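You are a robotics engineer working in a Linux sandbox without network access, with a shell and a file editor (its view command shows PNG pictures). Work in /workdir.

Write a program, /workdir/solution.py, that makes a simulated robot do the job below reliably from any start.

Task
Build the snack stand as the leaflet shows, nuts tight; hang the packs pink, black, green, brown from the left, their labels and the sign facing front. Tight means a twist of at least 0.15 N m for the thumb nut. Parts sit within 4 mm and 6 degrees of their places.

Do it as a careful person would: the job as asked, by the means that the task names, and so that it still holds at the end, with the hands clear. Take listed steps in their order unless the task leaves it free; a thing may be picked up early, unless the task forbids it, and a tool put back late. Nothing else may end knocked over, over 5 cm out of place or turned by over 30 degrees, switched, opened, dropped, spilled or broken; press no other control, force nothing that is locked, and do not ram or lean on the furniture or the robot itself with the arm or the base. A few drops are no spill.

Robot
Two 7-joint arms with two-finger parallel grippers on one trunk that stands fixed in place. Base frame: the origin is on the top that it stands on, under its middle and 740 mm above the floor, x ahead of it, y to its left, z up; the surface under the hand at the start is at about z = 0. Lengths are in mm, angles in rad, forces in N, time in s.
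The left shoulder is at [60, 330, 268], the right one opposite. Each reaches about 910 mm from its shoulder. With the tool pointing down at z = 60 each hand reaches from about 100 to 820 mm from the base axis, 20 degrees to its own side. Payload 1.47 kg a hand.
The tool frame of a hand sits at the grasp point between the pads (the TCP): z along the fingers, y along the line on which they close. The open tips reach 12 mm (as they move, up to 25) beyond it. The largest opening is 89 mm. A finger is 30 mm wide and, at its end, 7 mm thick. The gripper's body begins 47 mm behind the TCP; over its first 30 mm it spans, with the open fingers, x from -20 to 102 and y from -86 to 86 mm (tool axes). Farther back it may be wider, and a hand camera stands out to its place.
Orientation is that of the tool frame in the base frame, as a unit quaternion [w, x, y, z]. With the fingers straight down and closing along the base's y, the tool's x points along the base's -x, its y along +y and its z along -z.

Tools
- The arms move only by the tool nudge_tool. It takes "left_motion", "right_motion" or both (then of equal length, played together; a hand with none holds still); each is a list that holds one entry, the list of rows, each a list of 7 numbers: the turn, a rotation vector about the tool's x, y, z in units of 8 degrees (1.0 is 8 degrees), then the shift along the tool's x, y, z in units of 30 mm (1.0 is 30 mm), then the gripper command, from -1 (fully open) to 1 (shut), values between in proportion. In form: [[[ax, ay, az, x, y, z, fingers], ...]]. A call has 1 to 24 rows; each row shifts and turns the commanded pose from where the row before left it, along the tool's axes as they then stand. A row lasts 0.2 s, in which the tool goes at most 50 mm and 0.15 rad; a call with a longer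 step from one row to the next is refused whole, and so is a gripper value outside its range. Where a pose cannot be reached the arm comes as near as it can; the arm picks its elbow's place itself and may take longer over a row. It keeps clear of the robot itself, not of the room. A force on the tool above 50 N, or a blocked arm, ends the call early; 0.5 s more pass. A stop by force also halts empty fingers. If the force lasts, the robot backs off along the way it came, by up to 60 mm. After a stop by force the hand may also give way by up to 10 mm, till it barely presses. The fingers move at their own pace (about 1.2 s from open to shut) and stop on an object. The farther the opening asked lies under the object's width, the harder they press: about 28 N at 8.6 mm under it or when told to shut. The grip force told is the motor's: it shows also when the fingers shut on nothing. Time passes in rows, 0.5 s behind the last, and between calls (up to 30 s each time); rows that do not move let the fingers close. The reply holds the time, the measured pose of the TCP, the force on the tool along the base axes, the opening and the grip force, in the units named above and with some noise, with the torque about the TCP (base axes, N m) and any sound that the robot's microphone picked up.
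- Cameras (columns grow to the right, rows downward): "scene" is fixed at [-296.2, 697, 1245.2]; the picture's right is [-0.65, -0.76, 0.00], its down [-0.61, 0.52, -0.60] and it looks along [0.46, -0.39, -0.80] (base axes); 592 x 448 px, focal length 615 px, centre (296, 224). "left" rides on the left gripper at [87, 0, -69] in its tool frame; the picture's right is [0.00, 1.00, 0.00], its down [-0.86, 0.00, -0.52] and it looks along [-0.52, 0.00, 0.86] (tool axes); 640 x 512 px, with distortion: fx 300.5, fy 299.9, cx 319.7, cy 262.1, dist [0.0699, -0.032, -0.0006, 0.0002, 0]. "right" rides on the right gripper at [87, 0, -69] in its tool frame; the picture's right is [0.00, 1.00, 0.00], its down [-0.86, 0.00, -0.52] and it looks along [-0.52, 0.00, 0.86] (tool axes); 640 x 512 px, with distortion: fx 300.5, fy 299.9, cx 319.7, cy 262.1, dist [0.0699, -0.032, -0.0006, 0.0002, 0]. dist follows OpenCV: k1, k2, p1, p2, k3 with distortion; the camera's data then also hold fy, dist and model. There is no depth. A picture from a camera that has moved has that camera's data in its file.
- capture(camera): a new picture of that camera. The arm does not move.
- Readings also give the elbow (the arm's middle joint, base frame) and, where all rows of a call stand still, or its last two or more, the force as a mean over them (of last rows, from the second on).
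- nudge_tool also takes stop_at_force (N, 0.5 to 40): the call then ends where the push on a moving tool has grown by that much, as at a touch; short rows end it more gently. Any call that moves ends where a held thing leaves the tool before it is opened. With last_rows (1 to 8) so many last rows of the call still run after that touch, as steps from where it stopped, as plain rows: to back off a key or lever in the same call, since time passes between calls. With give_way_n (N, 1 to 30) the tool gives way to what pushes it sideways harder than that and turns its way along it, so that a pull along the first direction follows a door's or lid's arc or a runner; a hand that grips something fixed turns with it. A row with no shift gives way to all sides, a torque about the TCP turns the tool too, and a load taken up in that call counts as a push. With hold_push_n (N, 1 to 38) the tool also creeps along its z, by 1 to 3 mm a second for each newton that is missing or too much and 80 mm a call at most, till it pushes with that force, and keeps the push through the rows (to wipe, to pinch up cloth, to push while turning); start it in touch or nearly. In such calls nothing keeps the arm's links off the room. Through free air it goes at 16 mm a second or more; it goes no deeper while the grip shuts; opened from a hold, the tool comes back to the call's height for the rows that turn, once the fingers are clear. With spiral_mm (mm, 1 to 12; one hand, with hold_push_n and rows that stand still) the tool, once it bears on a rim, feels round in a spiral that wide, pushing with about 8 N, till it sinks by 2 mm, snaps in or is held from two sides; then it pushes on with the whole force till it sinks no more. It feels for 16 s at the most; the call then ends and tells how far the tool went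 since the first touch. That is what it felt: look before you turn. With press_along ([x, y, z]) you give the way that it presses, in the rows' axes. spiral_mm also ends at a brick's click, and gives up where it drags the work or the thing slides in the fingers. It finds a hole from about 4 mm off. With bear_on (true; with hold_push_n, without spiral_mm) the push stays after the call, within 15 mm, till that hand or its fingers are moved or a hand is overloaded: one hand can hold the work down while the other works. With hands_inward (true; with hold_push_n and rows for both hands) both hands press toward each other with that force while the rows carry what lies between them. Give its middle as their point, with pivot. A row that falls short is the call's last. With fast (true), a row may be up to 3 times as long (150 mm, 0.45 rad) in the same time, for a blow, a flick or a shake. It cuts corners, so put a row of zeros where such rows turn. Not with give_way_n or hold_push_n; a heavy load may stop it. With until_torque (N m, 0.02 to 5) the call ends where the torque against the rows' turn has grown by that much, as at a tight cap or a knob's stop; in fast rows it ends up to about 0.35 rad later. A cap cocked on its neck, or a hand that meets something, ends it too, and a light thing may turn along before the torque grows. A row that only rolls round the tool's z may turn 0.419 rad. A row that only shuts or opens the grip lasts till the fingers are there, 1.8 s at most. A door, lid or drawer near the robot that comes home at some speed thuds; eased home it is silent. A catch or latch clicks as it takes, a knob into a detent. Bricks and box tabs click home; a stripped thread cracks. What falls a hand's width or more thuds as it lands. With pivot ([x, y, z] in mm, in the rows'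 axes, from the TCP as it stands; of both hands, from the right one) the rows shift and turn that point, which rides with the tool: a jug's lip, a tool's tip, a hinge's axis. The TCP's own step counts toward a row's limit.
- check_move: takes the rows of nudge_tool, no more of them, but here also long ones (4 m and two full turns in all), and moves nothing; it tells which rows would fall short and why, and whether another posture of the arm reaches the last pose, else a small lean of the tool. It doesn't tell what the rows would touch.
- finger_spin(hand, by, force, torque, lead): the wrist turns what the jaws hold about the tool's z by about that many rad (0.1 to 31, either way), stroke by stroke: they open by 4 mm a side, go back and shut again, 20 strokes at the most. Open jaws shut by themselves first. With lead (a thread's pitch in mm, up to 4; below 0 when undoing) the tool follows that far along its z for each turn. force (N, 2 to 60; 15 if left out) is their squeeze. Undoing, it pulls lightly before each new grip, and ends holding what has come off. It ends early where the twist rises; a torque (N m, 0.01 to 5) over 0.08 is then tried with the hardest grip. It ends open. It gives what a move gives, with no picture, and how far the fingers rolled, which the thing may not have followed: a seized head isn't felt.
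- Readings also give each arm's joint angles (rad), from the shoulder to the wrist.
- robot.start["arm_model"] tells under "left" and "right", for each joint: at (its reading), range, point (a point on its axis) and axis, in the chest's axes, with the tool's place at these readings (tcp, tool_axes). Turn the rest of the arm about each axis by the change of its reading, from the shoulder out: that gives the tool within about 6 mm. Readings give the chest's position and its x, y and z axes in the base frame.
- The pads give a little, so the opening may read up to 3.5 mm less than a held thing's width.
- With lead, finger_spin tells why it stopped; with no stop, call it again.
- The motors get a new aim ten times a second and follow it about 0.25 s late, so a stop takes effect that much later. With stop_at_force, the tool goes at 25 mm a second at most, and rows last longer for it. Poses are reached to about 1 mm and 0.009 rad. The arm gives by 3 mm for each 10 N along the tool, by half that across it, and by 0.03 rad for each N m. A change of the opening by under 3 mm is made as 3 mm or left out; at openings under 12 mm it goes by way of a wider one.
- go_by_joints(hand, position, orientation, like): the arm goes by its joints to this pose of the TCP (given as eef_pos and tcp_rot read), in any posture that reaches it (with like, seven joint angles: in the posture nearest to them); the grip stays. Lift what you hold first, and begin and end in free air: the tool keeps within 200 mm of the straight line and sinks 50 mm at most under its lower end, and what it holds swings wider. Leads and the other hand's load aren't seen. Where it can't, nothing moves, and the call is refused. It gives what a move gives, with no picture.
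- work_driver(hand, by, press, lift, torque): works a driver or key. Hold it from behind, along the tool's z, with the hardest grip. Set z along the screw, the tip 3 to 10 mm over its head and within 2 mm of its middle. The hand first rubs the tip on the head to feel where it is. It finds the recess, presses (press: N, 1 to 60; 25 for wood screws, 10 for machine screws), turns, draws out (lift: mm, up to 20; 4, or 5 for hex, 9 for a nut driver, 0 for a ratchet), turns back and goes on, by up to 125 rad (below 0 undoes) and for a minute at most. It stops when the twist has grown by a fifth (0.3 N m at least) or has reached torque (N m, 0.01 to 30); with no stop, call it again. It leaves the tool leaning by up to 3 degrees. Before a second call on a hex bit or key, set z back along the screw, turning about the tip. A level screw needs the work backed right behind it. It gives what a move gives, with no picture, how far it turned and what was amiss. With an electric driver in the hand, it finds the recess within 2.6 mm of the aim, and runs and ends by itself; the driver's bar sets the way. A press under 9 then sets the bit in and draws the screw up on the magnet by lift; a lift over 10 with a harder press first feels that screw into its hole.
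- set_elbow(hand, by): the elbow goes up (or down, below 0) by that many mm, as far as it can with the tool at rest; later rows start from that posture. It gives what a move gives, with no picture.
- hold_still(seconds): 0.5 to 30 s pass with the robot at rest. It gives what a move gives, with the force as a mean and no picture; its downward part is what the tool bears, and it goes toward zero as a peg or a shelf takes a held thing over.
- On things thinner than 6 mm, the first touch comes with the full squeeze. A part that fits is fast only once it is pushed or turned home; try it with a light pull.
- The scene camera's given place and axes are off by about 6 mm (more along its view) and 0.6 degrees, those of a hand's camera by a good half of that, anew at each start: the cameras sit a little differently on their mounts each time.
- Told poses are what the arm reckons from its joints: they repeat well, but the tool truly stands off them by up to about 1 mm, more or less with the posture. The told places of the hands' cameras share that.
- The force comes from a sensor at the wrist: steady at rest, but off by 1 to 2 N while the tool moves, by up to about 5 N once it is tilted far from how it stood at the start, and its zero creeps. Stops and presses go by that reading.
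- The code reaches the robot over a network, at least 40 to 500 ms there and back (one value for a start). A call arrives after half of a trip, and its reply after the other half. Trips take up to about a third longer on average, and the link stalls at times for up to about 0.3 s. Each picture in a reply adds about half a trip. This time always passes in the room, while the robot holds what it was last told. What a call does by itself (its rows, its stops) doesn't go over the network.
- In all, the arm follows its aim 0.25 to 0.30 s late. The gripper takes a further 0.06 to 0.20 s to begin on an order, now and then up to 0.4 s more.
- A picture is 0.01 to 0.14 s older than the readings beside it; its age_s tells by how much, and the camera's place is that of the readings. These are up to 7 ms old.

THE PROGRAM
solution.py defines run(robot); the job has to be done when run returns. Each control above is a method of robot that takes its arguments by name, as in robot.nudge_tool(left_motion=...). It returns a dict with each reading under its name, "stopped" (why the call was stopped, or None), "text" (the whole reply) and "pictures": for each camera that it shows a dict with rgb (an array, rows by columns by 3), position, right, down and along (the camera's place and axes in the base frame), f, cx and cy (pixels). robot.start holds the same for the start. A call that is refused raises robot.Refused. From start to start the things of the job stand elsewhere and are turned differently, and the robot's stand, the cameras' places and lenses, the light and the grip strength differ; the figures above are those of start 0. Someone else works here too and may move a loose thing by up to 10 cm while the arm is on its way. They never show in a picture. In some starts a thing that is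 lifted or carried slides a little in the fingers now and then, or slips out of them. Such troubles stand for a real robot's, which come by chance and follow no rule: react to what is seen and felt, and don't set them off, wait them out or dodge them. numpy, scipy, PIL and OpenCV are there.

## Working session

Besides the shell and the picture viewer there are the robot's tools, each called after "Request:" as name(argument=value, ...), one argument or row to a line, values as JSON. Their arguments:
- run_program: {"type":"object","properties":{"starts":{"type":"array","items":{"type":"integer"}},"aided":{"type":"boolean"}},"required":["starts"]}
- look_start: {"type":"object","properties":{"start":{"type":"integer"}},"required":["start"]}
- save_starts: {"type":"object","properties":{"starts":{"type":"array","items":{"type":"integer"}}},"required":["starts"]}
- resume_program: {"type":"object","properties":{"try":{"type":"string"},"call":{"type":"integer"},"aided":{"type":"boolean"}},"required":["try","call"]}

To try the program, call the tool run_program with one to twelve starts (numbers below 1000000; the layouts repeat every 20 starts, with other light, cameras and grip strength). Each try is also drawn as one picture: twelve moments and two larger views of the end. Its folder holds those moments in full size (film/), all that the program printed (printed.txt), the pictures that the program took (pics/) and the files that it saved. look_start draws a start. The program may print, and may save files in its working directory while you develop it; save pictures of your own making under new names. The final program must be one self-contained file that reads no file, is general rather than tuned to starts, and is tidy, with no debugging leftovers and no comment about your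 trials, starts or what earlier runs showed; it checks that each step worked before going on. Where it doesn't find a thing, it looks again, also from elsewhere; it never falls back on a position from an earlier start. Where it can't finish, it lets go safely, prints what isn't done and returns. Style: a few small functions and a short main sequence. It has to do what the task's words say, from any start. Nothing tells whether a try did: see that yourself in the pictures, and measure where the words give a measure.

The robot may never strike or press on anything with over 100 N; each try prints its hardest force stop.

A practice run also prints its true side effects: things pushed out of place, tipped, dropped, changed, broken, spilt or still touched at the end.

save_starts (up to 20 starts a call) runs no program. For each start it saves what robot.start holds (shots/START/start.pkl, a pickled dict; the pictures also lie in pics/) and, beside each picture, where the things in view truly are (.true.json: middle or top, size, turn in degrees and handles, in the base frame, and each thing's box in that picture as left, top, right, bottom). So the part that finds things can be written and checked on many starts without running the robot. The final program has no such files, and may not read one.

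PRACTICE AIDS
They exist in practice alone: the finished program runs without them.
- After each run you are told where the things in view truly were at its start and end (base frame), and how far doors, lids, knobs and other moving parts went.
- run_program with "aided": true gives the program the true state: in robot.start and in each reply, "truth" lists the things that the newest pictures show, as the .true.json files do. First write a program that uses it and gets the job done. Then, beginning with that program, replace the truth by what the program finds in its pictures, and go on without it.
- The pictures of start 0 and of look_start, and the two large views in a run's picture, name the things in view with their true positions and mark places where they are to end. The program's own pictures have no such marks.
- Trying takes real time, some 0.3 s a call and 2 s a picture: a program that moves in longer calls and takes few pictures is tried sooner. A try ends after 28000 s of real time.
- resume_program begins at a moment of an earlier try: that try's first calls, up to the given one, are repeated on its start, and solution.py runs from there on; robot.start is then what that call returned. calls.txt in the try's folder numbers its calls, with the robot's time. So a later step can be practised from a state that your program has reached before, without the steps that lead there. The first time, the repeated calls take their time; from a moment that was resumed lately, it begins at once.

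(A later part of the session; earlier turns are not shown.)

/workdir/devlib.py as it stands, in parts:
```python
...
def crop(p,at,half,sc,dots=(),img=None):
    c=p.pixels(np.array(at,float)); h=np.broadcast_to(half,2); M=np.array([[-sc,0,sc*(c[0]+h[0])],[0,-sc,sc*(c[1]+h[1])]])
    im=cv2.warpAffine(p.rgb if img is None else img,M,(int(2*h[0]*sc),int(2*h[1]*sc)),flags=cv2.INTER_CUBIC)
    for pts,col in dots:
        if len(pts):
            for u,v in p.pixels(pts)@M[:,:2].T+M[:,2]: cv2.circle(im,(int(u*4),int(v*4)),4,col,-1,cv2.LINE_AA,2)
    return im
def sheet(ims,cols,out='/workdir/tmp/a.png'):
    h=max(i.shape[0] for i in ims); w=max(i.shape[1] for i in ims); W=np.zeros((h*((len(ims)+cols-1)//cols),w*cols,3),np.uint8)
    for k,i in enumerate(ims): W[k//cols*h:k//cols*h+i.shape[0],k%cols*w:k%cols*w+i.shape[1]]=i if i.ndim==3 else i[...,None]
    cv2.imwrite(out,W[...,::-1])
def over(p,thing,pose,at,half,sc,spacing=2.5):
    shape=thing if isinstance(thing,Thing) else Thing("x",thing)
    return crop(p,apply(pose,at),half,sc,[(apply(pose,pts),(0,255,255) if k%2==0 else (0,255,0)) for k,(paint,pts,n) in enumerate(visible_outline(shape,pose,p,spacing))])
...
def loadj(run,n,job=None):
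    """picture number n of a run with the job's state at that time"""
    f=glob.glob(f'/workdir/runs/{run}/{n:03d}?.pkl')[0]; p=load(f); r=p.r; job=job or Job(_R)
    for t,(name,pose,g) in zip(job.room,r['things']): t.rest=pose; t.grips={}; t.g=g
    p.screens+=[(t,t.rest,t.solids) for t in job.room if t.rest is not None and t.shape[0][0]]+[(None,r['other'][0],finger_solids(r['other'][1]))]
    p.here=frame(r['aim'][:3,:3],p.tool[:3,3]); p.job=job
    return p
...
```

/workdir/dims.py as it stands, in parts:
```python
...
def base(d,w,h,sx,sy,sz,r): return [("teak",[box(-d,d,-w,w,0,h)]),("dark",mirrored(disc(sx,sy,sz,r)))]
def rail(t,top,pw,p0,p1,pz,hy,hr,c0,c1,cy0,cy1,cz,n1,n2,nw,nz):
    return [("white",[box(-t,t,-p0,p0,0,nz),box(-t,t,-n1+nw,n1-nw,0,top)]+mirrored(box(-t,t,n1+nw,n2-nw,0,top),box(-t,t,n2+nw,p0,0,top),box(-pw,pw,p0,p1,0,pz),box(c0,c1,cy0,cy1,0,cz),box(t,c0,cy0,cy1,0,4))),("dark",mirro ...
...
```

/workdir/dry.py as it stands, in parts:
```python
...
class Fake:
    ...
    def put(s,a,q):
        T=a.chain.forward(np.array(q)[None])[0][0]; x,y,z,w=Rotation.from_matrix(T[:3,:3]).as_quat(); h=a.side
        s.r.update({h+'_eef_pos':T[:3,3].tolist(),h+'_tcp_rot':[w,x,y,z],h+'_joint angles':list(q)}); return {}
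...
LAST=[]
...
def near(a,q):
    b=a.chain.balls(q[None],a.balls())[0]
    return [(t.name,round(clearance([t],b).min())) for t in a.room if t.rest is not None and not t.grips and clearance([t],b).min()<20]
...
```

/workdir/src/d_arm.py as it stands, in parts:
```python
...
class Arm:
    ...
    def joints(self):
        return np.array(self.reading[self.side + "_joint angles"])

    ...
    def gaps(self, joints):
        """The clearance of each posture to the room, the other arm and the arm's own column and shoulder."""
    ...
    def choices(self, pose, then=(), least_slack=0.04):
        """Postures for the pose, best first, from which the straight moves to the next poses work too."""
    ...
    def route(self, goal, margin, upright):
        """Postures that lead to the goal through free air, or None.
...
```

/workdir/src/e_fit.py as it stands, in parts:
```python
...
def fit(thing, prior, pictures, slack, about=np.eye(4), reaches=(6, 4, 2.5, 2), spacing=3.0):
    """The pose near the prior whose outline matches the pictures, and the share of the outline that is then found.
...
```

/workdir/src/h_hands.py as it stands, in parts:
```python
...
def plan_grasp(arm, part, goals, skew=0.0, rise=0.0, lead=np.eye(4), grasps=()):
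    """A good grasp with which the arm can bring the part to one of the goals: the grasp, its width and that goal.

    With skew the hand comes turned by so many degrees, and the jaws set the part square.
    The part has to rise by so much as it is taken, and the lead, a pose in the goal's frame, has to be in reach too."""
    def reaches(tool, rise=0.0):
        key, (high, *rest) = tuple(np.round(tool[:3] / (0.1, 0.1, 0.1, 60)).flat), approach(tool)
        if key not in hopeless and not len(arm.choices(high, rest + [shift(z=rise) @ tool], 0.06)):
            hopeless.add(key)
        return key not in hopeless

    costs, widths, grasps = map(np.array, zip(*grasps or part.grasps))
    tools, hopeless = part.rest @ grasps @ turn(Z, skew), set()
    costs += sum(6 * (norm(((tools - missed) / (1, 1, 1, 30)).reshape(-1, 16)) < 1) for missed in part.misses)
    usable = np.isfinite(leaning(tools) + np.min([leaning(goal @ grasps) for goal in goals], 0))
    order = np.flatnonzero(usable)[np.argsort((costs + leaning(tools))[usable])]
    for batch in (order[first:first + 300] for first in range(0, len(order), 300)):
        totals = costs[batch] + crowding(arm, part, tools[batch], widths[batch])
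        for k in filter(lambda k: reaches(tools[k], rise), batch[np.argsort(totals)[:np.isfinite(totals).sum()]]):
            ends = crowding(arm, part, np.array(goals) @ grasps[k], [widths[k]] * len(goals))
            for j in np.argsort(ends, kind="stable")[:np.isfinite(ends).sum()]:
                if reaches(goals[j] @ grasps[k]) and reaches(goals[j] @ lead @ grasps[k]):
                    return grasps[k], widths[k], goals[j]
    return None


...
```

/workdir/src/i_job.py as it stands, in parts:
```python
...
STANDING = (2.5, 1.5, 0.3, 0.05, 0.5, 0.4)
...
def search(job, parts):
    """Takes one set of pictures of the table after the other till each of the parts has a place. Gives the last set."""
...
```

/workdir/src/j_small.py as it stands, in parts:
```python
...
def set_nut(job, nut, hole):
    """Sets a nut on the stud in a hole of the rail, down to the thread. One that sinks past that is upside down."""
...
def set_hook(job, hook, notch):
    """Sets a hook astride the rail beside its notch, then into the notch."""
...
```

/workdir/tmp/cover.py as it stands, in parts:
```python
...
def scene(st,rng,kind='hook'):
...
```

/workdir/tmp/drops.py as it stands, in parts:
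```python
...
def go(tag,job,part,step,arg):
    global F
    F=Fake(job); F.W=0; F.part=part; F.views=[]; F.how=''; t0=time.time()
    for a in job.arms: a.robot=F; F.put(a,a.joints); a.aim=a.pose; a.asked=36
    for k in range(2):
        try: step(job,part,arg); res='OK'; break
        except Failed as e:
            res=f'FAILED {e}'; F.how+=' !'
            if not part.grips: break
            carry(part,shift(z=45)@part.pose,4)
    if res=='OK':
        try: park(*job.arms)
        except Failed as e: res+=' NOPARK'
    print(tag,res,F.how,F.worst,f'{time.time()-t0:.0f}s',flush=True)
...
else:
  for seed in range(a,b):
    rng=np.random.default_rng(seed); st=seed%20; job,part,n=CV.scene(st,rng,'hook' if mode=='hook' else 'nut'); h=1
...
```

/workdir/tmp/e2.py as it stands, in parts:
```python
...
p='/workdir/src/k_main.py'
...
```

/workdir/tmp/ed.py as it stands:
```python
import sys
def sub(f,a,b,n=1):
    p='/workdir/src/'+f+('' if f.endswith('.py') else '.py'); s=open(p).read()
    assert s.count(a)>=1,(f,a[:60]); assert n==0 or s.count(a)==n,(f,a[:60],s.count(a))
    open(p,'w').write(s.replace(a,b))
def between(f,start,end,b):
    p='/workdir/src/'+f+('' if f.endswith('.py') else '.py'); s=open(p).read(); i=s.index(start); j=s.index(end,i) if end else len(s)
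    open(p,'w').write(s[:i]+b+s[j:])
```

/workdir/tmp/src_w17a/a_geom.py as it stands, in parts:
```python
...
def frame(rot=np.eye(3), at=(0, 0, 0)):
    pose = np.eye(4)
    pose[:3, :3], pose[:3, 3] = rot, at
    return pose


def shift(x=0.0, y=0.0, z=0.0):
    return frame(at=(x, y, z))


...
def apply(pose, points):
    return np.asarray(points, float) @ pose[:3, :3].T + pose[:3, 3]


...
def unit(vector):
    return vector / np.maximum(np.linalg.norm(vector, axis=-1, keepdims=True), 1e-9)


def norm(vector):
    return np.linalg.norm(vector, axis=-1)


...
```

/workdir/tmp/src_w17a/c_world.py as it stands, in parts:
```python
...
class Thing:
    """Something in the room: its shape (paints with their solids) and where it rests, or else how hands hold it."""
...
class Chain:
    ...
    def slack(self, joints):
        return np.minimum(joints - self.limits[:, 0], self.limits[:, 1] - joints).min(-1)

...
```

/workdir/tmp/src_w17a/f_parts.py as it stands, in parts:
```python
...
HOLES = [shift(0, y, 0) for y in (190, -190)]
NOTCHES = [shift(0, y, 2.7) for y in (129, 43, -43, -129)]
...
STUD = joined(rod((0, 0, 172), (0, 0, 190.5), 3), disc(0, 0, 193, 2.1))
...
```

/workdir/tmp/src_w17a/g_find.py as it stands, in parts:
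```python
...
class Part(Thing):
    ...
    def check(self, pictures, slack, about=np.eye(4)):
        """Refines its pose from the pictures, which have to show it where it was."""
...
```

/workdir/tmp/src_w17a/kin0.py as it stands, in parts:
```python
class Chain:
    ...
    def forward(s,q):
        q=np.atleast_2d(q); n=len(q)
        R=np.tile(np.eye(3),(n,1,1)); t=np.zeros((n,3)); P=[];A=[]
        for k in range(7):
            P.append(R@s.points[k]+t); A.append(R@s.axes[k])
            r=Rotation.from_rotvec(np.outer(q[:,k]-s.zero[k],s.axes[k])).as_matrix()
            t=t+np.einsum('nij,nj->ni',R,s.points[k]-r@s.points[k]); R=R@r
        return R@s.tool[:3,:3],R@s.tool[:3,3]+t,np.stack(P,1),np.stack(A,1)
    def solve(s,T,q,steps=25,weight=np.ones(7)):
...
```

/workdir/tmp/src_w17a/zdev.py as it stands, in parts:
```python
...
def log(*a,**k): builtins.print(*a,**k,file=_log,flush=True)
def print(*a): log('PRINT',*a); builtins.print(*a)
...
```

```bash
cd /workdir; cat > tmp/rt.py <<'E'
import sys; sys.path.insert(0,'tmp')
import cover as CV
src=open('dry.py').read(); exec(src[:src.index('want=')])
def backs(a,joints,d,steps=(40,80,120,160,200)):
    pose=a.chain.forward(joints[None])[0][0]; d=d(pose); out=[]; q=joints
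    for s in steps:
        (q,),(ok,)=a.chain.solve(frame(at=s*d)@pose,[q])
        if not ok or a.chain.slack(q)<0.02: out.append('x'); break
        out.append(int(a.gaps(q[None])[0]))
    return out
kind=sys.argv[1]
for seed in map(int,sys.argv[2:]):
    rng=np.random.default_rng(seed); st=seed%20; job,part,n=CV.scene(st,rng,kind)
    F=Fake(job); F.W=0; F.part=part; F.views=[]; F.how=''
    for a in job.arms: a.robot=F; F.put(a,a.joints); a.aim=a.pose; a.asked=36
    try: (set_hook(job,part,NOTCHES[n]) if kind=='hook' else set_nut(job,part,HOLES[1])); print(seed,'ok'); continue
    except Failed as e: a,pose,then=LAST
    C=a.choices(pose,then); q=C[0]
    print(seed,a.side,'to',(pose[:3,3]-job.base.rest[:3,3]).round(),pose[:3,2].round(2),'n',len(C),'gap',a.gaps(C[:5]).round(),near(a,q),'up',backs(a,q,lambda p:Z),'back',backs(a,q,lambda p:-p[:3,2]),'hor',backs(a,q,lambda p:-unit(p[:3,2]*(1,1,0))),'y',backs(a,q,lambda p:Y),'m8',[a.route(c,m,False) is not None for m in (8,) for c in C[:2]],flush=True)
E
(./py tmp/rt.py hook 1 3 6 11 18 49 51 52 56 57 58 59 62 68 86 > tmp/o1.txt 2>&1 & ./py tmp/rt.py nut 5 13 17 18 48 54 59 62 82 > tmp/o2.txt 2>&1; wait); cat tmp/o1.txt tmp/o2.txt
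```

```text
1 left to [-12.  42.  98.] [ 0.33  0.37 -0.87] n 7 gap [11. 11. 11. 11. 11.] [('clutter', 11), ('rail', 11), ('hook', 12)] up [-3, 2, 1, 27, 29] back [10, 13, 2, -10, -24] hor [7, -28, -61, -79, -80] y [9, 8, 6, -7, -9] m8 [True, True]
3 left to [153. 104.  98.] [ 0.22 -0.14 -0.97] n 5 gap [10. 10. 10. 10. 10.] [('clutter', 12), ('rail', 10), ('sign', 15), ('post', 20)] up ['x'] back ['x'] hor ['x'] y ['x'] m8 [False, False]
6 right to [-1. -5. 98.] [ 0.5   0.5  -0.71] n 2 gap [10. 10.] [('clutter', 10)] up [-4, -39, -63, -74, -77] back ['x'] hor ['x'] y [9, 9, 9, -11, -29] m8 [False, False]
11 left to [-9. 68. 98.] [ 0.49  0.08 -0.87] n 15 gap [8. 8. 8. 8. 8.] [('walls', 8), ('clutter', 11), ('rail', 19)] up [8, 7, 1, 0, -4] back [-11, -31, -51, -54, -57] hor [-31, -54, -72, -81, -53] y [-5, -9, 1, 'x'] m8 [True, True]
18 left to [ -23. -159.   98.] [ 0.13 -0.13 -0.98] n 8 gap [6. 6. 6. 6. 6.] [('clutter', 15), ('rail', 7), ('post', 18), ('thumb nut', 6)] up [3, -5, -9, 3, 13] back [6, -7, -12, 0, 20] hor [-16, -30, -28, -12, -43] y [11, 7, 4, 1, -2] m8 [False, False]
49 left to [151.   1.  98.] [ 0.22  0.14 -0.97] n 10 gap [5. 5. 5. 5. 5.] [('clutter', 12), ('rail', 20), ('sign', 5)] up [9, 18, 42, 42, 42] back [0, 4, 40, 42, 42] hor [3, -14, -27, -18, -1] y [3, 2, 0, 0, 5] m8 [False, False]
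51 left to [-41. 227.  98.] [ 0. -0. -1.] n 3 gap [14. 14. 14.] [('clutter', 17), ('rail', 14), ('thumb nut', 14)] up [15, 22, 26, 42, 42] back [15, 22, 26, 42, 42] hor [14, 14, 14, 14, 14] y ['x'] m8 [True, True]
52 left to [161.  51.  98.] [ 0.19 -0.   -0.98] n 10 gap [4. 4. 4. 4. 4.] [('clutter', 14), ('rail', 14), ('sign', 4), ('hook', 12)] up [3, 15, 42, 42, 42] back [-3, 6, 42, 42, 42] hor [-6, -11, -33, -17, -12] y [5, 2, 0, 4, 13] m8 [False, False]
56 left to [ -7. 109.  98.] [ 0.67  0.18 -0.72] n 12 gap [6. 6. 6. 6. 6.] [('clutter', 12), ('hook', 6), ('hook', 13)] up [9, -5, 0, 28, 26] back [21, -5, -34, -62, -85] hor [10, -20, -56, -65, -61] y [-7, 0, 9, 11, 'x'] m8 [True, True]
57 left to [-11.   9.  98.] [ 0.54 -0.   -0.84] n 15 gap [7. 7. 7. 7. 7.] [('clutter', 12), ('hook', 7), ('hook', 14), ('hook', 14)] up [-3, -5, 1, 30, 33] back [14, 10, -13, -37, -60] hor [12, -12, -50, -83, -80] y [-11, 12, -8, 9, 8] m8 [True, True]
58 left to [-45. -71. 101.] [ 0.4  -0.58 -0.71] n 8 gap [14. 14. 14. 14. 14.] [('walls', 14), ('clutter', 15), ('hook', 17)] up [13, 13, 0, 3, 13] back [-8, -25, -41, -55, -47] hor [-15, -38, -49, -47, -47] y [4, 6, 0, 6, 5] m8 [True, True]
59 left to [  10. -100.   98.] [ 0.6  -0.38 -0.71] n 15 gap [10. 10. 10. 10. 10.] [('clutter', 10), ('rail', 15)] up [1, -5, -3, 23, 42] back [27, 18, 13, 19, 10] hor [9, 11, 10, 0, 'x'] y [9, -11, -13, -8, 'x'] m8 [False, False]
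62 left to [156. -74.  98.] [ 0.  0. -1.] n 10 gap [12. 12. 12. 12. 12.] [('clutter', 15), ('rail', 14), ('sign', 12)] up [15, 41, 42, 42, 'x'] back [15, 41, 42, 42, 'x'] hor [7, 1, -5, -11, -17] y [15, 15, 15, 15, 15] m8 [True, True]
68 left to [ -53. -113.   98.] [-0. -0. -1.] n 11 gap [ 3.  8. 12. 12. 12.] [('walls', 3), ('clutter', 16), ('rail', 14)] up [-3, -3, -14, -3, 4] back [-3, -3, -14, -3, 4] hor [-6, -6, 0, -3, 'x'] y [4, 7, 1, -22, 0] m8 [False, False]
86 right to [-64. 126.  98.] [ 0.67 -0.18 -0.72] n 2 gap [5. 5.] [('walls', 6), ('clutter', 13)] up [3, 0, -3, -6, -9] back [10, 0, -11, -36, -39] hor [4, -2, -17, -10, -34] y [-29, -58, -71, -76, -115] m8 [False, False]
5 left to [ 6. 17. 98.] [ 0.59 -0.04 -0.81] n 14 gap [11. 11. 11. 11. 11.] [('walls', 11), ('clutter', 11), ('rail', 13)] up [10, -2, -2, 10, 10] back [-10, -29, -31, -30, -34] hor [-24, -31, -36, -36, -40] y [11, 'x'] m8 [True, True]
13 left to [15. 76. 98.] [ 0.56 -0.18 -0.81] n 13 gap [7. 7. 7. 7. 7.] [('clutter', 11), ('rail', 7)] up [4, -6, -3, 23, 42] back ['x'] hor ['x'] y ['x'] m8 [False, False]
17 left to [ 7. 29. 98.] [ 0.55 -0.2  -0.81] n 14 gap [11. 11. 11. 11. 11.] [('clutter', 11), ('rail', 12)] up [7, -3, -1, 23, 42] back [31, 20, -1, -24, -44] hor [11, -10, -44, -37, -44] y [11, 11, 3, 0, 'x'] m8 [True, True]
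18 left to [ -23. -152.   98.] [ 0.13 -0.16 -0.98] n 9 gap [9. 8. 9. 9. 9.] [('clutter', 13), ('rail', 10)] up [2, 7, 3, 14, 22] back [3, 0, -3, 0, 18] hor [-9, -15, -8, -9, -29] y [13, 10, 6, 3, 0] m8 [False, False]
48 left to [ -45. -138.   98.] [ 0.21 -0.55 -0.81] n 9 gap [11. 11. 11. 11. 11.] [('clutter', 11)] up [0, -4, -10, -4, 18] back [5, 5, -1, 5, 2] hor [11, 11, 11, 3, -9] y [11, 11, 11, 11, 11] m8 [True, False]
54 left to [-89.  48.  98.] [ 0. -0. -1.] n 19 gap [7. 7. 7. 7. 7.] [('clutter', 16), ('rail', 7)] up [5, 15, 31, 32, 32] back [5, 15, 31, 32, 32] hor [8, 8, 9, 9, 10] y [5, -14, -14, -10, 'x'] m8 [True, True]
59 left to [   4. -101.   98.] [ 0.59 -0.02 -0.81] n 13 gap [11. 11. 11. 11. 11.] [('clutter', 11), ('rail', 15)] up [17, -1, -1, 25, 36] back [26, 3, -20, -43, -53] hor [10, -29, -52, -69, -70] y [11, 11, 11, 11, 'x'] m8 [True, True]
62 left to [150. -73.  98.] [ 0.19 -0.08 -0.98] n 8 gap [10. 10. 10. 10. 10.] [('clutter', 13), ('rail', 10), ('sign', 10)] up [1, 17, 42, 42, 42] back [-6, 8, 42, 42, 42] hor [-5, -18, -29, -16, 11] y [10, 11, 12, 8, 1] m8 [True, False]
82 left to [ -81. -147.   98.] [-0.18  0.11 -0.98] n 5 gap [9. 9. 9. 9. 9.] [('clutter', 13), ('rail', 18)] up [-13, -19, -5, 20, 'x'] back [-6, -5, 11, 'x'] hor [-14, 'x'] y [13, 13, 13, 13, 13] m8 [False, False]
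```

```bash
cd /workdir; sed -i 's/for k in range(2):/for k in range(6):/; s/            if not part.grips: break/            if "no room" in str(e): break\n            if not part.grips: park(*job.arms); continue/; s/for seed in range(a,b):/for seed in (range(a,b) if len(sys.argv)==4 else map(int,sys.argv[2:])):/' tmp/drops.py; (timeout 570 ./py tmp/drops.py hook 1 3 6 11 18 49 51 52 56 57 58 59 62 68 86 > tmp/o1.txt 2>&1 & timeout 570 ./py tmp/drops.py nut 5 13 17 18 48 54 59 62 82 > tmp/o2.txt 2>&1; wait); cat tmp/o1.txt tmp/o2.txt | cut -c1-200
```

```text
1 [-13.  40.  29.] abs[221. -28.] FAILED the left hand can't reach the hook  l:lying ! l:lying ! l:lying ! l:lying ! l:lying ! l:lying ! (8, 'rail') 61s
3 [146. 109.   8.] abs[431.  58.] OK  l:lying ! l:lying l:upright l:seat (2, 'parts board') 17s
6 [-0. -4. 30.] abs[226. -33.] FAILED the right hand can't reach the hook  r:lying ! r:lying ! r:lying ! r:lying ! r:lying ! r:lying ! (33, 'walls') 33s
11 [ 8. 71. 30.] abs[229.   1.] FAILED the left hand can't reach the hook  l:lying ! l:lying ! l:lying ! l:lying ! l:lying ! l:lying ! (4, 'walls') 42s
18 [ -20. -156.   30.] abs[ 214. -283.] FAILED something is between the left fingers  l:anyhow ! ! ! ! ! ! (25, 'rail') 18s
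49 [163.   9.   8.] abs[407. -17.] OK  l:lying ! l:lying l:seat (2, 'parts board') 19s
51 [-41. 227.   7.] abs[180. 157.] FAILED something is between the left fingers  l:anyhow ! ! ! ! ! ! (16, 'thumb nut') 17s
52 [177.  51.   8.] abs[482.  43.] FAILED something is between the left fingers  l:anyhow ! ! ! ! ! ! (23, 'hook') 25s
56 [  5. 112.  29.] abs[304.   8.] OK  l:anyhow ! l:anyhow ! l:anyhow l:lying l:seat (1, 'parts board') 61s
57 [-1.  9. 29.] abs[273. -67.] FAILED something is between the left fingers  l:anyhow ! ! ! ! ! ! (22, 'hook') 20s
58 [-32. -90.  37.] abs[ 202. -217.] FAILED the left hand can't reach the hook  l:lying ! l:lying ! l:lying ! l:lying ! l:lying ! l:lying ! (27, 'other arm') 81s
59 [  11. -101.   30.] abs[282. -43.] FAILED the left hand can't reach the hook  l:lying ! l:lying ! l:lying ! l:lying ! l:lying ! l:lying ! (34, 'rail') 105s
5 [13. 16. 28.] abs[241.  39.] OK  l:seat ! l:seat ! l:seat (2, 'base') 19s
13 [21. 74. 28.] abs[260.  79.] OK  l:seat ! l:seat ! l:seat ! l:seat (1, 'base') 41s
17 [13. 27. 28.] abs[287. -49.] OK  l:seat ! l:seat (1, 'base') 17s
18 [ -20. -156.   28.] abs[ 214. -283.] FAILED the left hand can't reach the thumb nut  l:seat ! l:seat ! l:seat ! l:seat ! l:seat ! l:seat ! (23, 'rail') 48s
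48 [ -43. -144.   28.] abs[ 200. -275.] FAILED the left hand can't reach the thumb nut  l:seat ! l:seat ! l:seat ! l:seat ! l:seat ! l:seat ! (29, 'rail') 84s
54 [-82.  41.   6.] abs[167. -45.] OK  l:seat ! l:seat (1, 'base') 14s
59 [  11. -101.   28.] abs[282. -43.] OK  l:seat ! l:seat ! l:seat (1, 'base') 37s
62 [155. -75.   6.] abs[ 436. -208.] OK  l:seat ! l:seat (1, 'walls') 15s
82 [ -85. -145.    6.] abs[ 196. -278.] OK  l:seat ! l:seat (1, 'walls') 14s
```

```bash
cd /workdir; cat > tmp/e1.py <<'E'
from ed import *
sub('h_hands','''    costs += sum(6 * (norm(((tools - missed) / (1, 1, 1, 30)).reshape(-1, 16)) < 1) for missed in part.misses)
''','''    misses = sum(norm(((tools - missed) / (1, 1, 1, 30)).reshape(-1, 16)) < 1 for missed in part.misses)
    costs += 6 * misses
''')
sub('h_hands','''for goal in goals], 0))
    order''','''for goal in goals], 0)) & (misses < 2)
    order''')
E
PYTHONPATH=tmp python tmp/e1.py; sed -i 's/if not part.grips: park/if not part.grips: F.W=0; park/; s/for k in range(6):/for k in range(7):/' tmp/drops.py;  (timeout 570 ./py tmp/drops.py hook 1 6 11 18 51 52 57  > tmp/o1.txt 2>&1 & (timeout 400 ./py tmp/drops.py hook 58 59 62 68 86; timeout 170 ./py tmp/drops.py nut 18 48) > tmp/o2.txt 2>&1; wait); cat tmp/o1.txt tmp/o2.txt | cut -c1-220
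```

```text
1 [-13.  40.  29.] abs[221. -28.] OK  l:lying ! l:lying ! r:lying ! r:lying ! l:anyhow l:upright l:seat (1, 'base') 61s
6 [-0. -4. 30.] abs[226. -33.] OK  r:lying ! r:lying ! r:lying-14 ! r:lying-14 ! l:anyhow ! l:anyhow ! l:anyhow l:seat (0, 'base') 91s
11 [ 8. 71. 30.] abs[229.   1.] OK  l:lying ! l:lying ! l:anyhow ! l:anyhow l:seat (0, 'base') 42s
18 [ -20. -156.   30.] abs[ 214. -283.] FAILED there is no room to grasp a hook  l:anyhow ! l:anyhow ! l:anyhow ! l:anyhow ! ! (25, 'rail') 66s
51 [-41. 227.   7.] abs[180. 157.] OK  l:anyhow ! l:anyhow ! r:anyhow l:upright l:seat (0, 'base') 42s
52 [177.  51.   8.] abs[482.  43.] OK  l:anyhow ! l:anyhow l:upright l:seat (1, 'parts board') 31s
57 [-1.  9. 29.] abs[273. -67.] FAILED there is no room to grasp a hook  l:anyhow ! l:anyhow ! l:anyhow ! l:anyhow ! ! (23, 'hook') 88s
58 [-32. -90.  37.] abs[ 202. -217.] OK  l:lying ! l:lying ! l:lying ! l:lying ! l:anyhow l:lying l:upright l:seat (2, 'parts board') 66s
59 [  11. -101.   30.] abs[282. -43.] OK  l:lying ! l:lying ! l:anyhow l:seat (1, 'base') 42s
62 [155. -75.   8.] abs[ 436. -208.] OK  l:lying14 ! l:lying14 ! l:anyhow l:lying l:upright l:seat (2, 'parts board') 45s
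68 [ -53. -113.   30.] abs[ 190. -244.] FAILED the left hand can't reach the hook  l:anyhow ! l:anyhow ! l:anyhow ! l:anyhow ! l:anyhow ! l:anyhow ! l:anyhow ! (42, 'base') 132s
86 [-54. 126.  30.] abs[172.  97.] OK  r:anyhow ! l:anyhow l:seat (-2, 'parts board') 23s
18 [ -20. -156.   28.] abs[ 214. -283.] OK  l:seat ! l:seat ! l:upright7 ! l:upright7 ! r:seat (1, 'base') 52s
19 [-91. -35.   6.] abs[180.  23.] OK  l:seat (2, 'walls') 1s
20 [ 95. -57.   6.] abs[321. -63.] OK  l:seat (2, 'walls') 1s
21 [-81. 134.   6.] abs[153.  66.] OK  l:seat (2, 'walls') 2s
22 [99. 43.  6.] abs[380. -90.] OK  l:seat (1, 'walls') 9s
23 [ -69. -140.    6.] abs[ 216. -191.] OK  l:seat (2, 'base') 2s
24 [ 170. -154.    6.] abs[ 451. -223.] OK  l:seat (2, 'walls') 2s
25 [-109.  -98.    6.] abs[119. -75.] OK  l:seat (2, 'walls') 1s
26 [ -35. -164.   28.] abs[ 191. -193.] OK  l:seat (2, 'base') 3s
27 [188. 219.   6.] abs[430. 207.] OK  l:seat (2, 'walls') 1s
28 [-94. -25.   6.] abs[ 149. -156.] OK  l:seat (1, 'walls') 21s
29 [  92. -101.    6.] abs[ 336. -127.] OK  l:seat (2, 'walls') 2s
30 [  27. -151.   28.] abs[ 250. -140.] OK  l:seat (2, 'base') 3s
31 [ -94. -106.    6.] abs[ 127. -176.] OK  l:seat (1, 'walls') 3s
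32 [73. -0.  6.] abs[378.  -8.] FAILED there is no room to grasp a thumb nut  ! (35, 'rail') 20s
33 [-29. 112.  28.] abs[210. 117.] OK  l:seat (2, 'base') 2s
34 [199. 283.   6.] abs[448. 197.] OK  l:seat (1, 'leaflet') 1s
35 [181. 230.   6.] abs[430. 213.] OK  l:seat (2, 'walls') 1s
36 [176.  14.   6.] abs[475. -90.] OK  l:seat (2, 'rail') 3s
37 [ 204. -166.    6.] abs[ 478. -242.] OK  l:seat (2, 'sign') 2s
38 [121. 136.   6.] abs[355.   9.] OK  l:seat (1, 'walls') 9s
39 [-12. 107.  28.] abs[259. 165.] OK  l:seat (1, 'base') 2s
40 [ 42. -21.  28.] abs[268. -27.] OK  l:seat (1, 'base') 1s
41 [155. 250.   6.] abs[389. 182.] OK  l:seat (2, 'walls') 1s
42 [34. -3. 28.] abs[ 315. -136.] OK  l:seat (1, 'base') 1s
43 [-104.  245.    6.] abs[181. 194.] OK  l:seat (1, 'walls') 2s
44 [-58. 254.   6.] abs[223. 185.] OK  l:seat (2, 'walls') 1s
45 [105. 133.   6.] abs[333. 156.] OK  l:seat (2, 'walls') 1s
46 [-85. -56.   6.] abs[141. -85.] OK  l:seat (2, 'walls') 3s
```

```bash
cd /workdir; grep -n "PRINT\|plan \|snatch\|DROP\|rail check\|nut in hand\|nut check" runs/056_start106/log.txt | cut -c1-190 | sed -n 8,48p
```

```text
203:    * thumb nut check [223.8 162.  190.5] y127.3 z[-0.001 -0.001] 0.83 [ 0.117  0.536 -0.729 -0.105 -0.009 -0.   ]
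220:    * plan seat 0 25.6 [253.4 259.8  29.7] y45.9 z[-0.116  0.05 ] [ 272.9 -210.6  217.3] y87.2 z[-0.008 -0.208]
226:    * thumb nut check [251.7 262.4   3.6] y45.1 z[-0.029 -0.2  ] 0.84 [ 0.631 -0.069 -0.1    0.179 -0.007  0.602]
233:DROP thumb nut [352.  14. 214.]
236:PRINT thumb nut: it slipped from the left hand
290:    * plan seat 0 25.6 [426.  216.3  26.6] y92.7 z[-0.002 -0.001] [ 272.7 -214.8  217.7] y-92.7 z[0.002 0.   ]
294:    * thumb nut check [425.9 217.    0.2] y32.5 z[ 0.002 -0.   ] 0.79 [ 0.319  0.61  -0.002  0.077 -0.04  -0.163]
303:    * thumb nut in hand [ 273.6 -188.6  235.6] y-152.8 z[-0.002 -0.009] 0.79 [-0.733  0.047  0.669 -0.046 -0.507  0.012]
304:    * rail check [247.6 -27.2 177.4] y7.2 z[-0.002  0.   ] 0.79 [-1.353 -0.657  0.084 -0.011  0.008 -0.035]
311:    * thumb nut check [ 271.5 -215.8  186. ] y-152.7 z[ 0.009 -0.007] 0.67 [-0.035  0.92  -5.439 -0.587 -0.289 -0.   ]
316:    * thumb nut check [ 271.4 -215.3  186. ] y-152.7 z[ 0.003 -0.001] 0.65 [-0.134  0.383 -5.44  -0.112 -0.125  0.   ]
321:    * thumb nut check [ 271.1 -215.1  186. ] y-152.7 z[-0.001 -0.004] 0.67 [ 0.061  0.149 -5.516 -0.168  0.163 -0.   ]
322:PRINT thumb nut: the thumb nut doesn't sit as it should
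363:    * plan lying 0 25.6 [ 272.5 -207.3  217. ] y-100.0 z[-0.123 -0.696] [438.3 385.7  50.9] y79.8 z[-0.125 -0.696]
368:    * thumb nut check [ 271.7 -215.8  198. ] y0.2 z[-0.  0.] 0.79 [ 0.579  0.624  0.002  0.005 -0.007 -0.184]
377:    * thumb nut in hand [430.5 342.7  90. ] y169.7 z[-0.178 -0.984] 0.65 [-0.146 -0.025 -0.001  0.09  -0.225 -0.006]
384:    * plan seat 0 25.6 [430.1 340.2  58.6] y79.8 z[0.143 0.796] [ 277.3 -201.4  218.8] y67.1 z[-0.226 -0.542]
389:    * thumb nut check [433.9 369.5  42.9] y169.6 z[-0.176 -0.984] 0.8 [ 1.4    0.393 -2.169  1.357  0.239  0.016]
398:    * thumb nut in hand [ 261.7 -238.4  237.1] y147.3 z[-0.012 -0.029] 0.84 [-1.473  0.027 -0.592  0.088  1.735 -0.115]
399:    * rail check [247.4 -27.4 177.2] y7.2 z[0.012 0.002] 0.65 [-0.228 -0.249 -0.241  0.004  0.791 -0.034]
452:PRINT thumb nut: the thumb nut doesn't go in
458:    * thumb nut in hand [433.7 369.6 102.5] y169.6 z[-0.178 -0.984] 0.77 [-0.441 -0.006  0.214 -0.053  0.588  0.057]
518:    * plan seat 0 25.6 [428.4 340.8  58.4] y80.1 z[0.145 0.796] [ 277.6 -201.6  218.4] y67.6 z[-0.237 -0.543]
522:    * thumb nut check [433.3 368.1  42.8] y-76.7 z[-0.182 -0.983] 0.77 [ 0.048 -0.031 -0.499  0.302 -0.444  0.012]
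531:    * thumb nut in hand [ 261.5 -238.9  236.6] y-112.8 z[ 0.011 -0.005] 0.8 [-0.415  0.018  0.011  0.057  0.384 -0.1  ]
532:    * rail check [247.2 -27.5 177.1] y7.4 z[0.015 0.002] 0.65 [-0.214 -0.088 -0.018 -0.018  0.175  0.177]
585:PRINT thumb nut: the thumb nut doesn't go in
589:    * thumb nut in hand [ 261.5 -238.8  235.9] y-112.8 z[ 0.007 -0.003] 0.81 [-0.317  0.004  0.118 -0.115  0.381  0.061]
590:    * rail check [247.3 -27.2 176.9] y7.4 z[0.017 0.003] 0.64 [ 0.215  0.332 -0.231  0.005  0.158  0.083]
643:PRINT thumb nut: the thumb nut doesn't go in
647:    * thumb nut in hand [ 262.2 -239.   236.4] y-112.9 z[ 0.01  -0.002] 0.83 [-0.25  -0.041  0.091  0.023  0.252  0.053]
648:    * rail check [247.6 -26.9 176.9] y7.5 z[0.017 0.003] 0.64 [ 0.274  0.27   0.035 -0.016 -0.002  0.032]
655:    * thumb nut check [ 271.1 -214.8  191.1] y-112.8 z[-0.007  0.004] 0.6 [ 0.024 -1.293 -0.027  0.488 -0.059 -0.   ]
669:    * plan seat 0 14.6 [366.3 346.6  49.8] y-100.9 z[ 0.002 -0.013] [231.5 101.1 218.5] y-82.5 z[-0.017 -0.003]
680:DROP hook [303. 113. 267.]
683:PRINT hook: it slipped from the left hand
733:    * plan seat 0 14.6 [354.7 284.1  49.8] y-101.0 z[ 0.006 -0.014] [231.5 101.1 218.5] y-82.5 z[-0.017 -0.003]
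748:    * rail check [247.9 -26.2 177. ] y7.4 z[0.016 0.003] 0.81 [ 0.418  0.641  0.113  0.01  -0.059 -0.124]
774:    * plan seat 0 14.6 [280.9 297.8  49.9] y-100.7 z[-0.01  -0.009] [243.1  16.6 218.7] y-82.6 z[-0.016 -0.003]
785:DROP hook [ 388. -177.  260.]
788:PRINT hook: it slipped from the left hand
```

```bash
cd /workdir; sed -n '397,412p;449,451p;646,656p' runs/056_start106/log.txt | cut -c1-170; awk 'NR>399 && NR<452 && /nudge/ && /stop_at/' runs/056_start106/log.txt | cut -c1-120 | head -14; cat > tmp/v1.py <<'E'
from devlib import *
import re
L=open('runs/056_start106/log.txt').read().split('\n')
n=int(re.search(r'#(\d+)',L[396]).group(1)); p=loadj('056_start106',n); job=p.job
print([ (t['name'],t['centre']) for t in (p.r['truth']['things'] if isinstance(p.r['truth'],dict) else p.r['truth']) if 'post' in t['name'] or 'notched' in t['name'] or 'nut' in t['name']])
R0=job.rail.rest; job.rail.check([p],STANDING)
ims=[]
for R in (R0,job.rail.rest):
    S=Thing("post", [("any", [STUD])]); prior=R@HOLES[1]@shift(z=-172)
    post,sc=fit(S,prior,[p],(0.5, 0.5, 0.1, 0.01, 0.01, 0.01), reaches=(4, 2.5, 2), spacing=1.5)
    print(apply(prior,(0,0,186)),apply(post,(0,0,186)),sc)
    ims.append(over(p,S,post,(0,0,186),(70,60),4,1.5))
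ims.append(crop(p,apply(post,(0,0,186)),(70,60),4)); sheet(ims,3); print(p.pose[:3,3])
E
./py tmp/v1.py
```

```text
  #261 picture 261l
    * thumb nut in hand [ 261.7 -238.4  237.1] y147.3 z[-0.012 -0.029] 0.84 [-1.473  0.027 -0.592  0.088  1.735 -0.115]
    * rail check [247.4 -27.4 177.2] y7.2 z[0.012 0.002] 0.65 [-0.228 -0.249 -0.241  0.004  0.791 -0.034]
  #262 l nudge2 t649.3 p[ 277.5 -200.8  263.1] y-112.7 z[-0.235 -0.568] w25.2/27 F[-0.1  0.4  0.3] M[-0.03 -0.06  0.05]    
  #263 l nudge24 t654.4 p[ 277.3 -201.9  224.8] y-112.9 z[-0.236 -0.568] w25.2/27 F[0.6 0.3 0.8] M[-0.02  0.05 -0.02]  {'stop_at_force': 3.5} stopped in row 22 (left hand
    * enter 7.63
  #264 l nudge1 t655.4 p[ 277.1 -201.6  227.8] y-112.8 z[-0.234 -0.567] w25.2/27 F[0.6 0.5 0.5] M[-0.02  0.03 -0.01]    
  #265 l nudge1 t656.3 p[ 277.2 -201.7  227.7] y-112.8 z[-0.234 -0.567] w25.2/27 F[0.7 0.3 0.5] M[-0.01  0.04 -0.02]    
  #266 l nudge13 t658.6 p[ 278.  -202.3  225. ] y-113.0 z[-0.235 -0.569] w25.2/27 F[0.6 0.4 0.6] M[-0.06  0.05 -0.02]  {'stop_at_force': 3.5} stopped in row 8 (left hand)
    * enter 7.83
  #267 l nudge1 t659.6 p[ 278.  -202.1  227.8] y-112.7 z[-0.238 -0.563] w25.2/26 F[0.9 0.5 0.1] M[-0.05  0.07 -0.03]    
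  #268 l nudge1 t660.5 p[ 278.5 -200.9  227.8] y-112.7 z[-0.238 -0.563] w25.2/27 F[0.7 0.3 0.4] M[-0.01  0.04 -0.02]    
  #269 l nudge13 t662.8 p[ 278.5 -201.1  224.9] y-112.7 z[-0.238 -0.563] w25.2/27 F[0.8 0.  0.8] M[ 0.    0.07 -0.04]  {'stop_at_force': 3.5} stopped in row 8 (left hand)
    * enter 7.73
  #270 l nudge1 t663.8 p[ 278.4 -200.6  227.9] y-112.7 z[-0.238 -0.563] w25.2/28 F[1.  0.2 0.2] M[-0.01  0.08 -0.06]    
  #271 l nudge1 t664.7 p[ 276.5 -202.8  227.8] y-112.7 z[-0.238 -0.563] w25.2/27 F[ 1.1  0.  -0.2] M[-0.02  0.11 -0.07]    
  #299 l nudge13 t704.2 p[ 275.7 -200.3  224.8] y-112.7 z[-0.237 -0.569] w25.2/27 F[0.6 0.  1.2] M[-0.01  0.04 -0.03]  {'stop_at_force': 3.5} stopped in row 7 (left hand)
    * enter 7.63
  #300 l nudge1 t705.2 p[ 275.9 -200.5  227.7] y-112.7 z[-0.237 -0.569] w25.2/27 F[0.6 0.6 0.6] M[-0.02  0.02  0.  ]    
  #440 picture 440l
    * thumb nut in hand [ 262.2 -239.   236.4] y-112.9 z[ 0.01  -0.002] 0.83 [-0.25  -0.041  0.091  0.023  0.252  0.053]
    * rail check [247.6 -26.9 176.9] y7.5 z[0.017 0.003] 0.64 [ 0.274  0.27   0.035 -0.016 -0.002  0.032]
  #441 l nudge2 t986.8 p[ 278.5 -200.1  262.8] y-112.6 z[-0.232 -0.551] w25.2/28 F[ 0.8 -0.4  0.7] M[ 0.1   0.05 -0.06]    
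  #442 l nudge24 t992.2 p[ 279.  -200.4  220.8] y-112.5 z[-0.23  -0.551] w25.2/27 F[0.7 0.3 0.8] M[0.02 0.06 0.  ]  {'stop_at_force': 3.5} stopped in row 24 (left hand): 
    * enter 2.8
  #443 l nudge1 t993.6 p[ 279.1 -200.5  220.8] y-112.5 z[-0.23  -0.551] w36.4/0 F[0.9 0.1 0.5] M[ 0.01  0.08 -0.06]    
  #444 l nudge5 t995.4 p[ 278.7 -199.6  281.3] y-112.5 z[-0.229 -0.553] w36.4/0 F[1.  0.3 0.3] M[-0.03  0.09 -0.06]    
  #445 picture 445l
    * thumb nut check [ 271.1 -214.8  191.1] y-112.8 z[-0.007  0.004] 0.6 [ 0.024 -1.293 -0.027  0.488 -0.059 -0.   ]
== s5 after call 445 t995.4 cpu558
  #263 l nudge24 t654.4 p[ 277.3 -201.9  224.8] y-112.9 z[-0.236 -0.568] w25.2/27 F[0.6 0.3 0.8] M[-0.02  0.05 -0.02]  {
  #266 l nudge13 t658.6 p[ 278.  -202.3  225. ] y-113.0 z[-0.235 -0.569] w25.2/27 F[0.6 0.4 0.6] M[-0.06  0.05 -0.02]  {
  #269 l nudge13 t662.8 p[ 278.5 -201.1  224.9] y-112.7 z[-0.238 -0.563] w25.2/27 F[0.8 0.  0.8] M[ 0.    0.07 -0.04]  {
  #272 l nudge13 t667.0 p[ 277.1 -202.6  224.8] y-112.8 z[-0.237 -0.566] w25.2/27 F[0.7 0.  1. ] M[ 0.01  0.07 -0.04]  {
  #275 l nudge13 t671.1 p[ 276.9 -201.   224.7] y-112.8 z[-0.237 -0.566] w25.2/27 F[0.7 0.2 0.8] M[-0.04  0.05 -0.02]  {
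  #278 l nudge13 t675.2 p[ 278.5 -201.9  224.7] y-112.8 z[-0.237 -0.566] w25.2/27 F[0.3 0.2 0.8] M[-0.03  0.01  0.  ]  {
  #281 l nudge13 t679.3 p[ 278.2 -203.3  224.8] y-112.8 z[-0.237 -0.566] w25.2/26 F[ 0.5 -0.3  1. ] M[ 0.02  0.02 -0.02]
  #284 l nudge13 t683.3 p[ 277.6 -200.9  224.6] y-112.8 z[-0.237 -0.566] w25.2/27 F[1.  0.1 1. ] M[-0.01  0.1  -0.06]  {
  #287 l nudge13 t687.6 p[ 276.4 -202.3  224.9] y-112.9 z[-0.236 -0.57 ] w25.2/27 F[0.4 0.3 1. ] M[-0.05  0.03  0.01]  {
  #290 l nudge13 t691.8 p[ 279.4 -202.7  224.7] y-112.7 z[-0.237 -0.569] w25.2/27 F[0.6 0.3 1. ] M[-0.04  0.03  0.  ]  {
  #293 l nudge13 t696.0 p[ 278.5 -200.2  224.6] y-112.7 z[-0.237 -0.569] w25.2/27 F[0.8 0.  1.1] M[ 0.03  0.07 -0.05]  {
  #296 l nudge13 t700.1 p[ 276.8 -203.   224.5] y-112.7 z[-0.237 -0.569] w25.2/27 F[0.7 0.3 1.3] M[ 0.02  0.05 -0.03]  {
  #299 l nudge13 t704.2 p[ 275.7 -200.3  224.8] y-112.7 z[-0.237 -0.569] w25.2/27 F[0.6 0.  1.2] M[-0.01  0.04 -0.03]  {
[('post', [224.0, 162.0, 103.0]), ('post', [272.0, -215.0, 103.0]), ('notched rail', [255.0, -26.0, 193.0]), ('thumb nut', [262.0, -239.0, 243.0]), ('thumb nut', [224.0, 162.0, 198.0])]
[ 271.4  -215.65  191.47] [ 271.32 -215.6   191.46] 0.614896975218013
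[ 271.29 -215.92  191.21] [ 271.2  -215.92  191.21] 0.6025528705722416
[ 312.09 -121.58  269.13]
```

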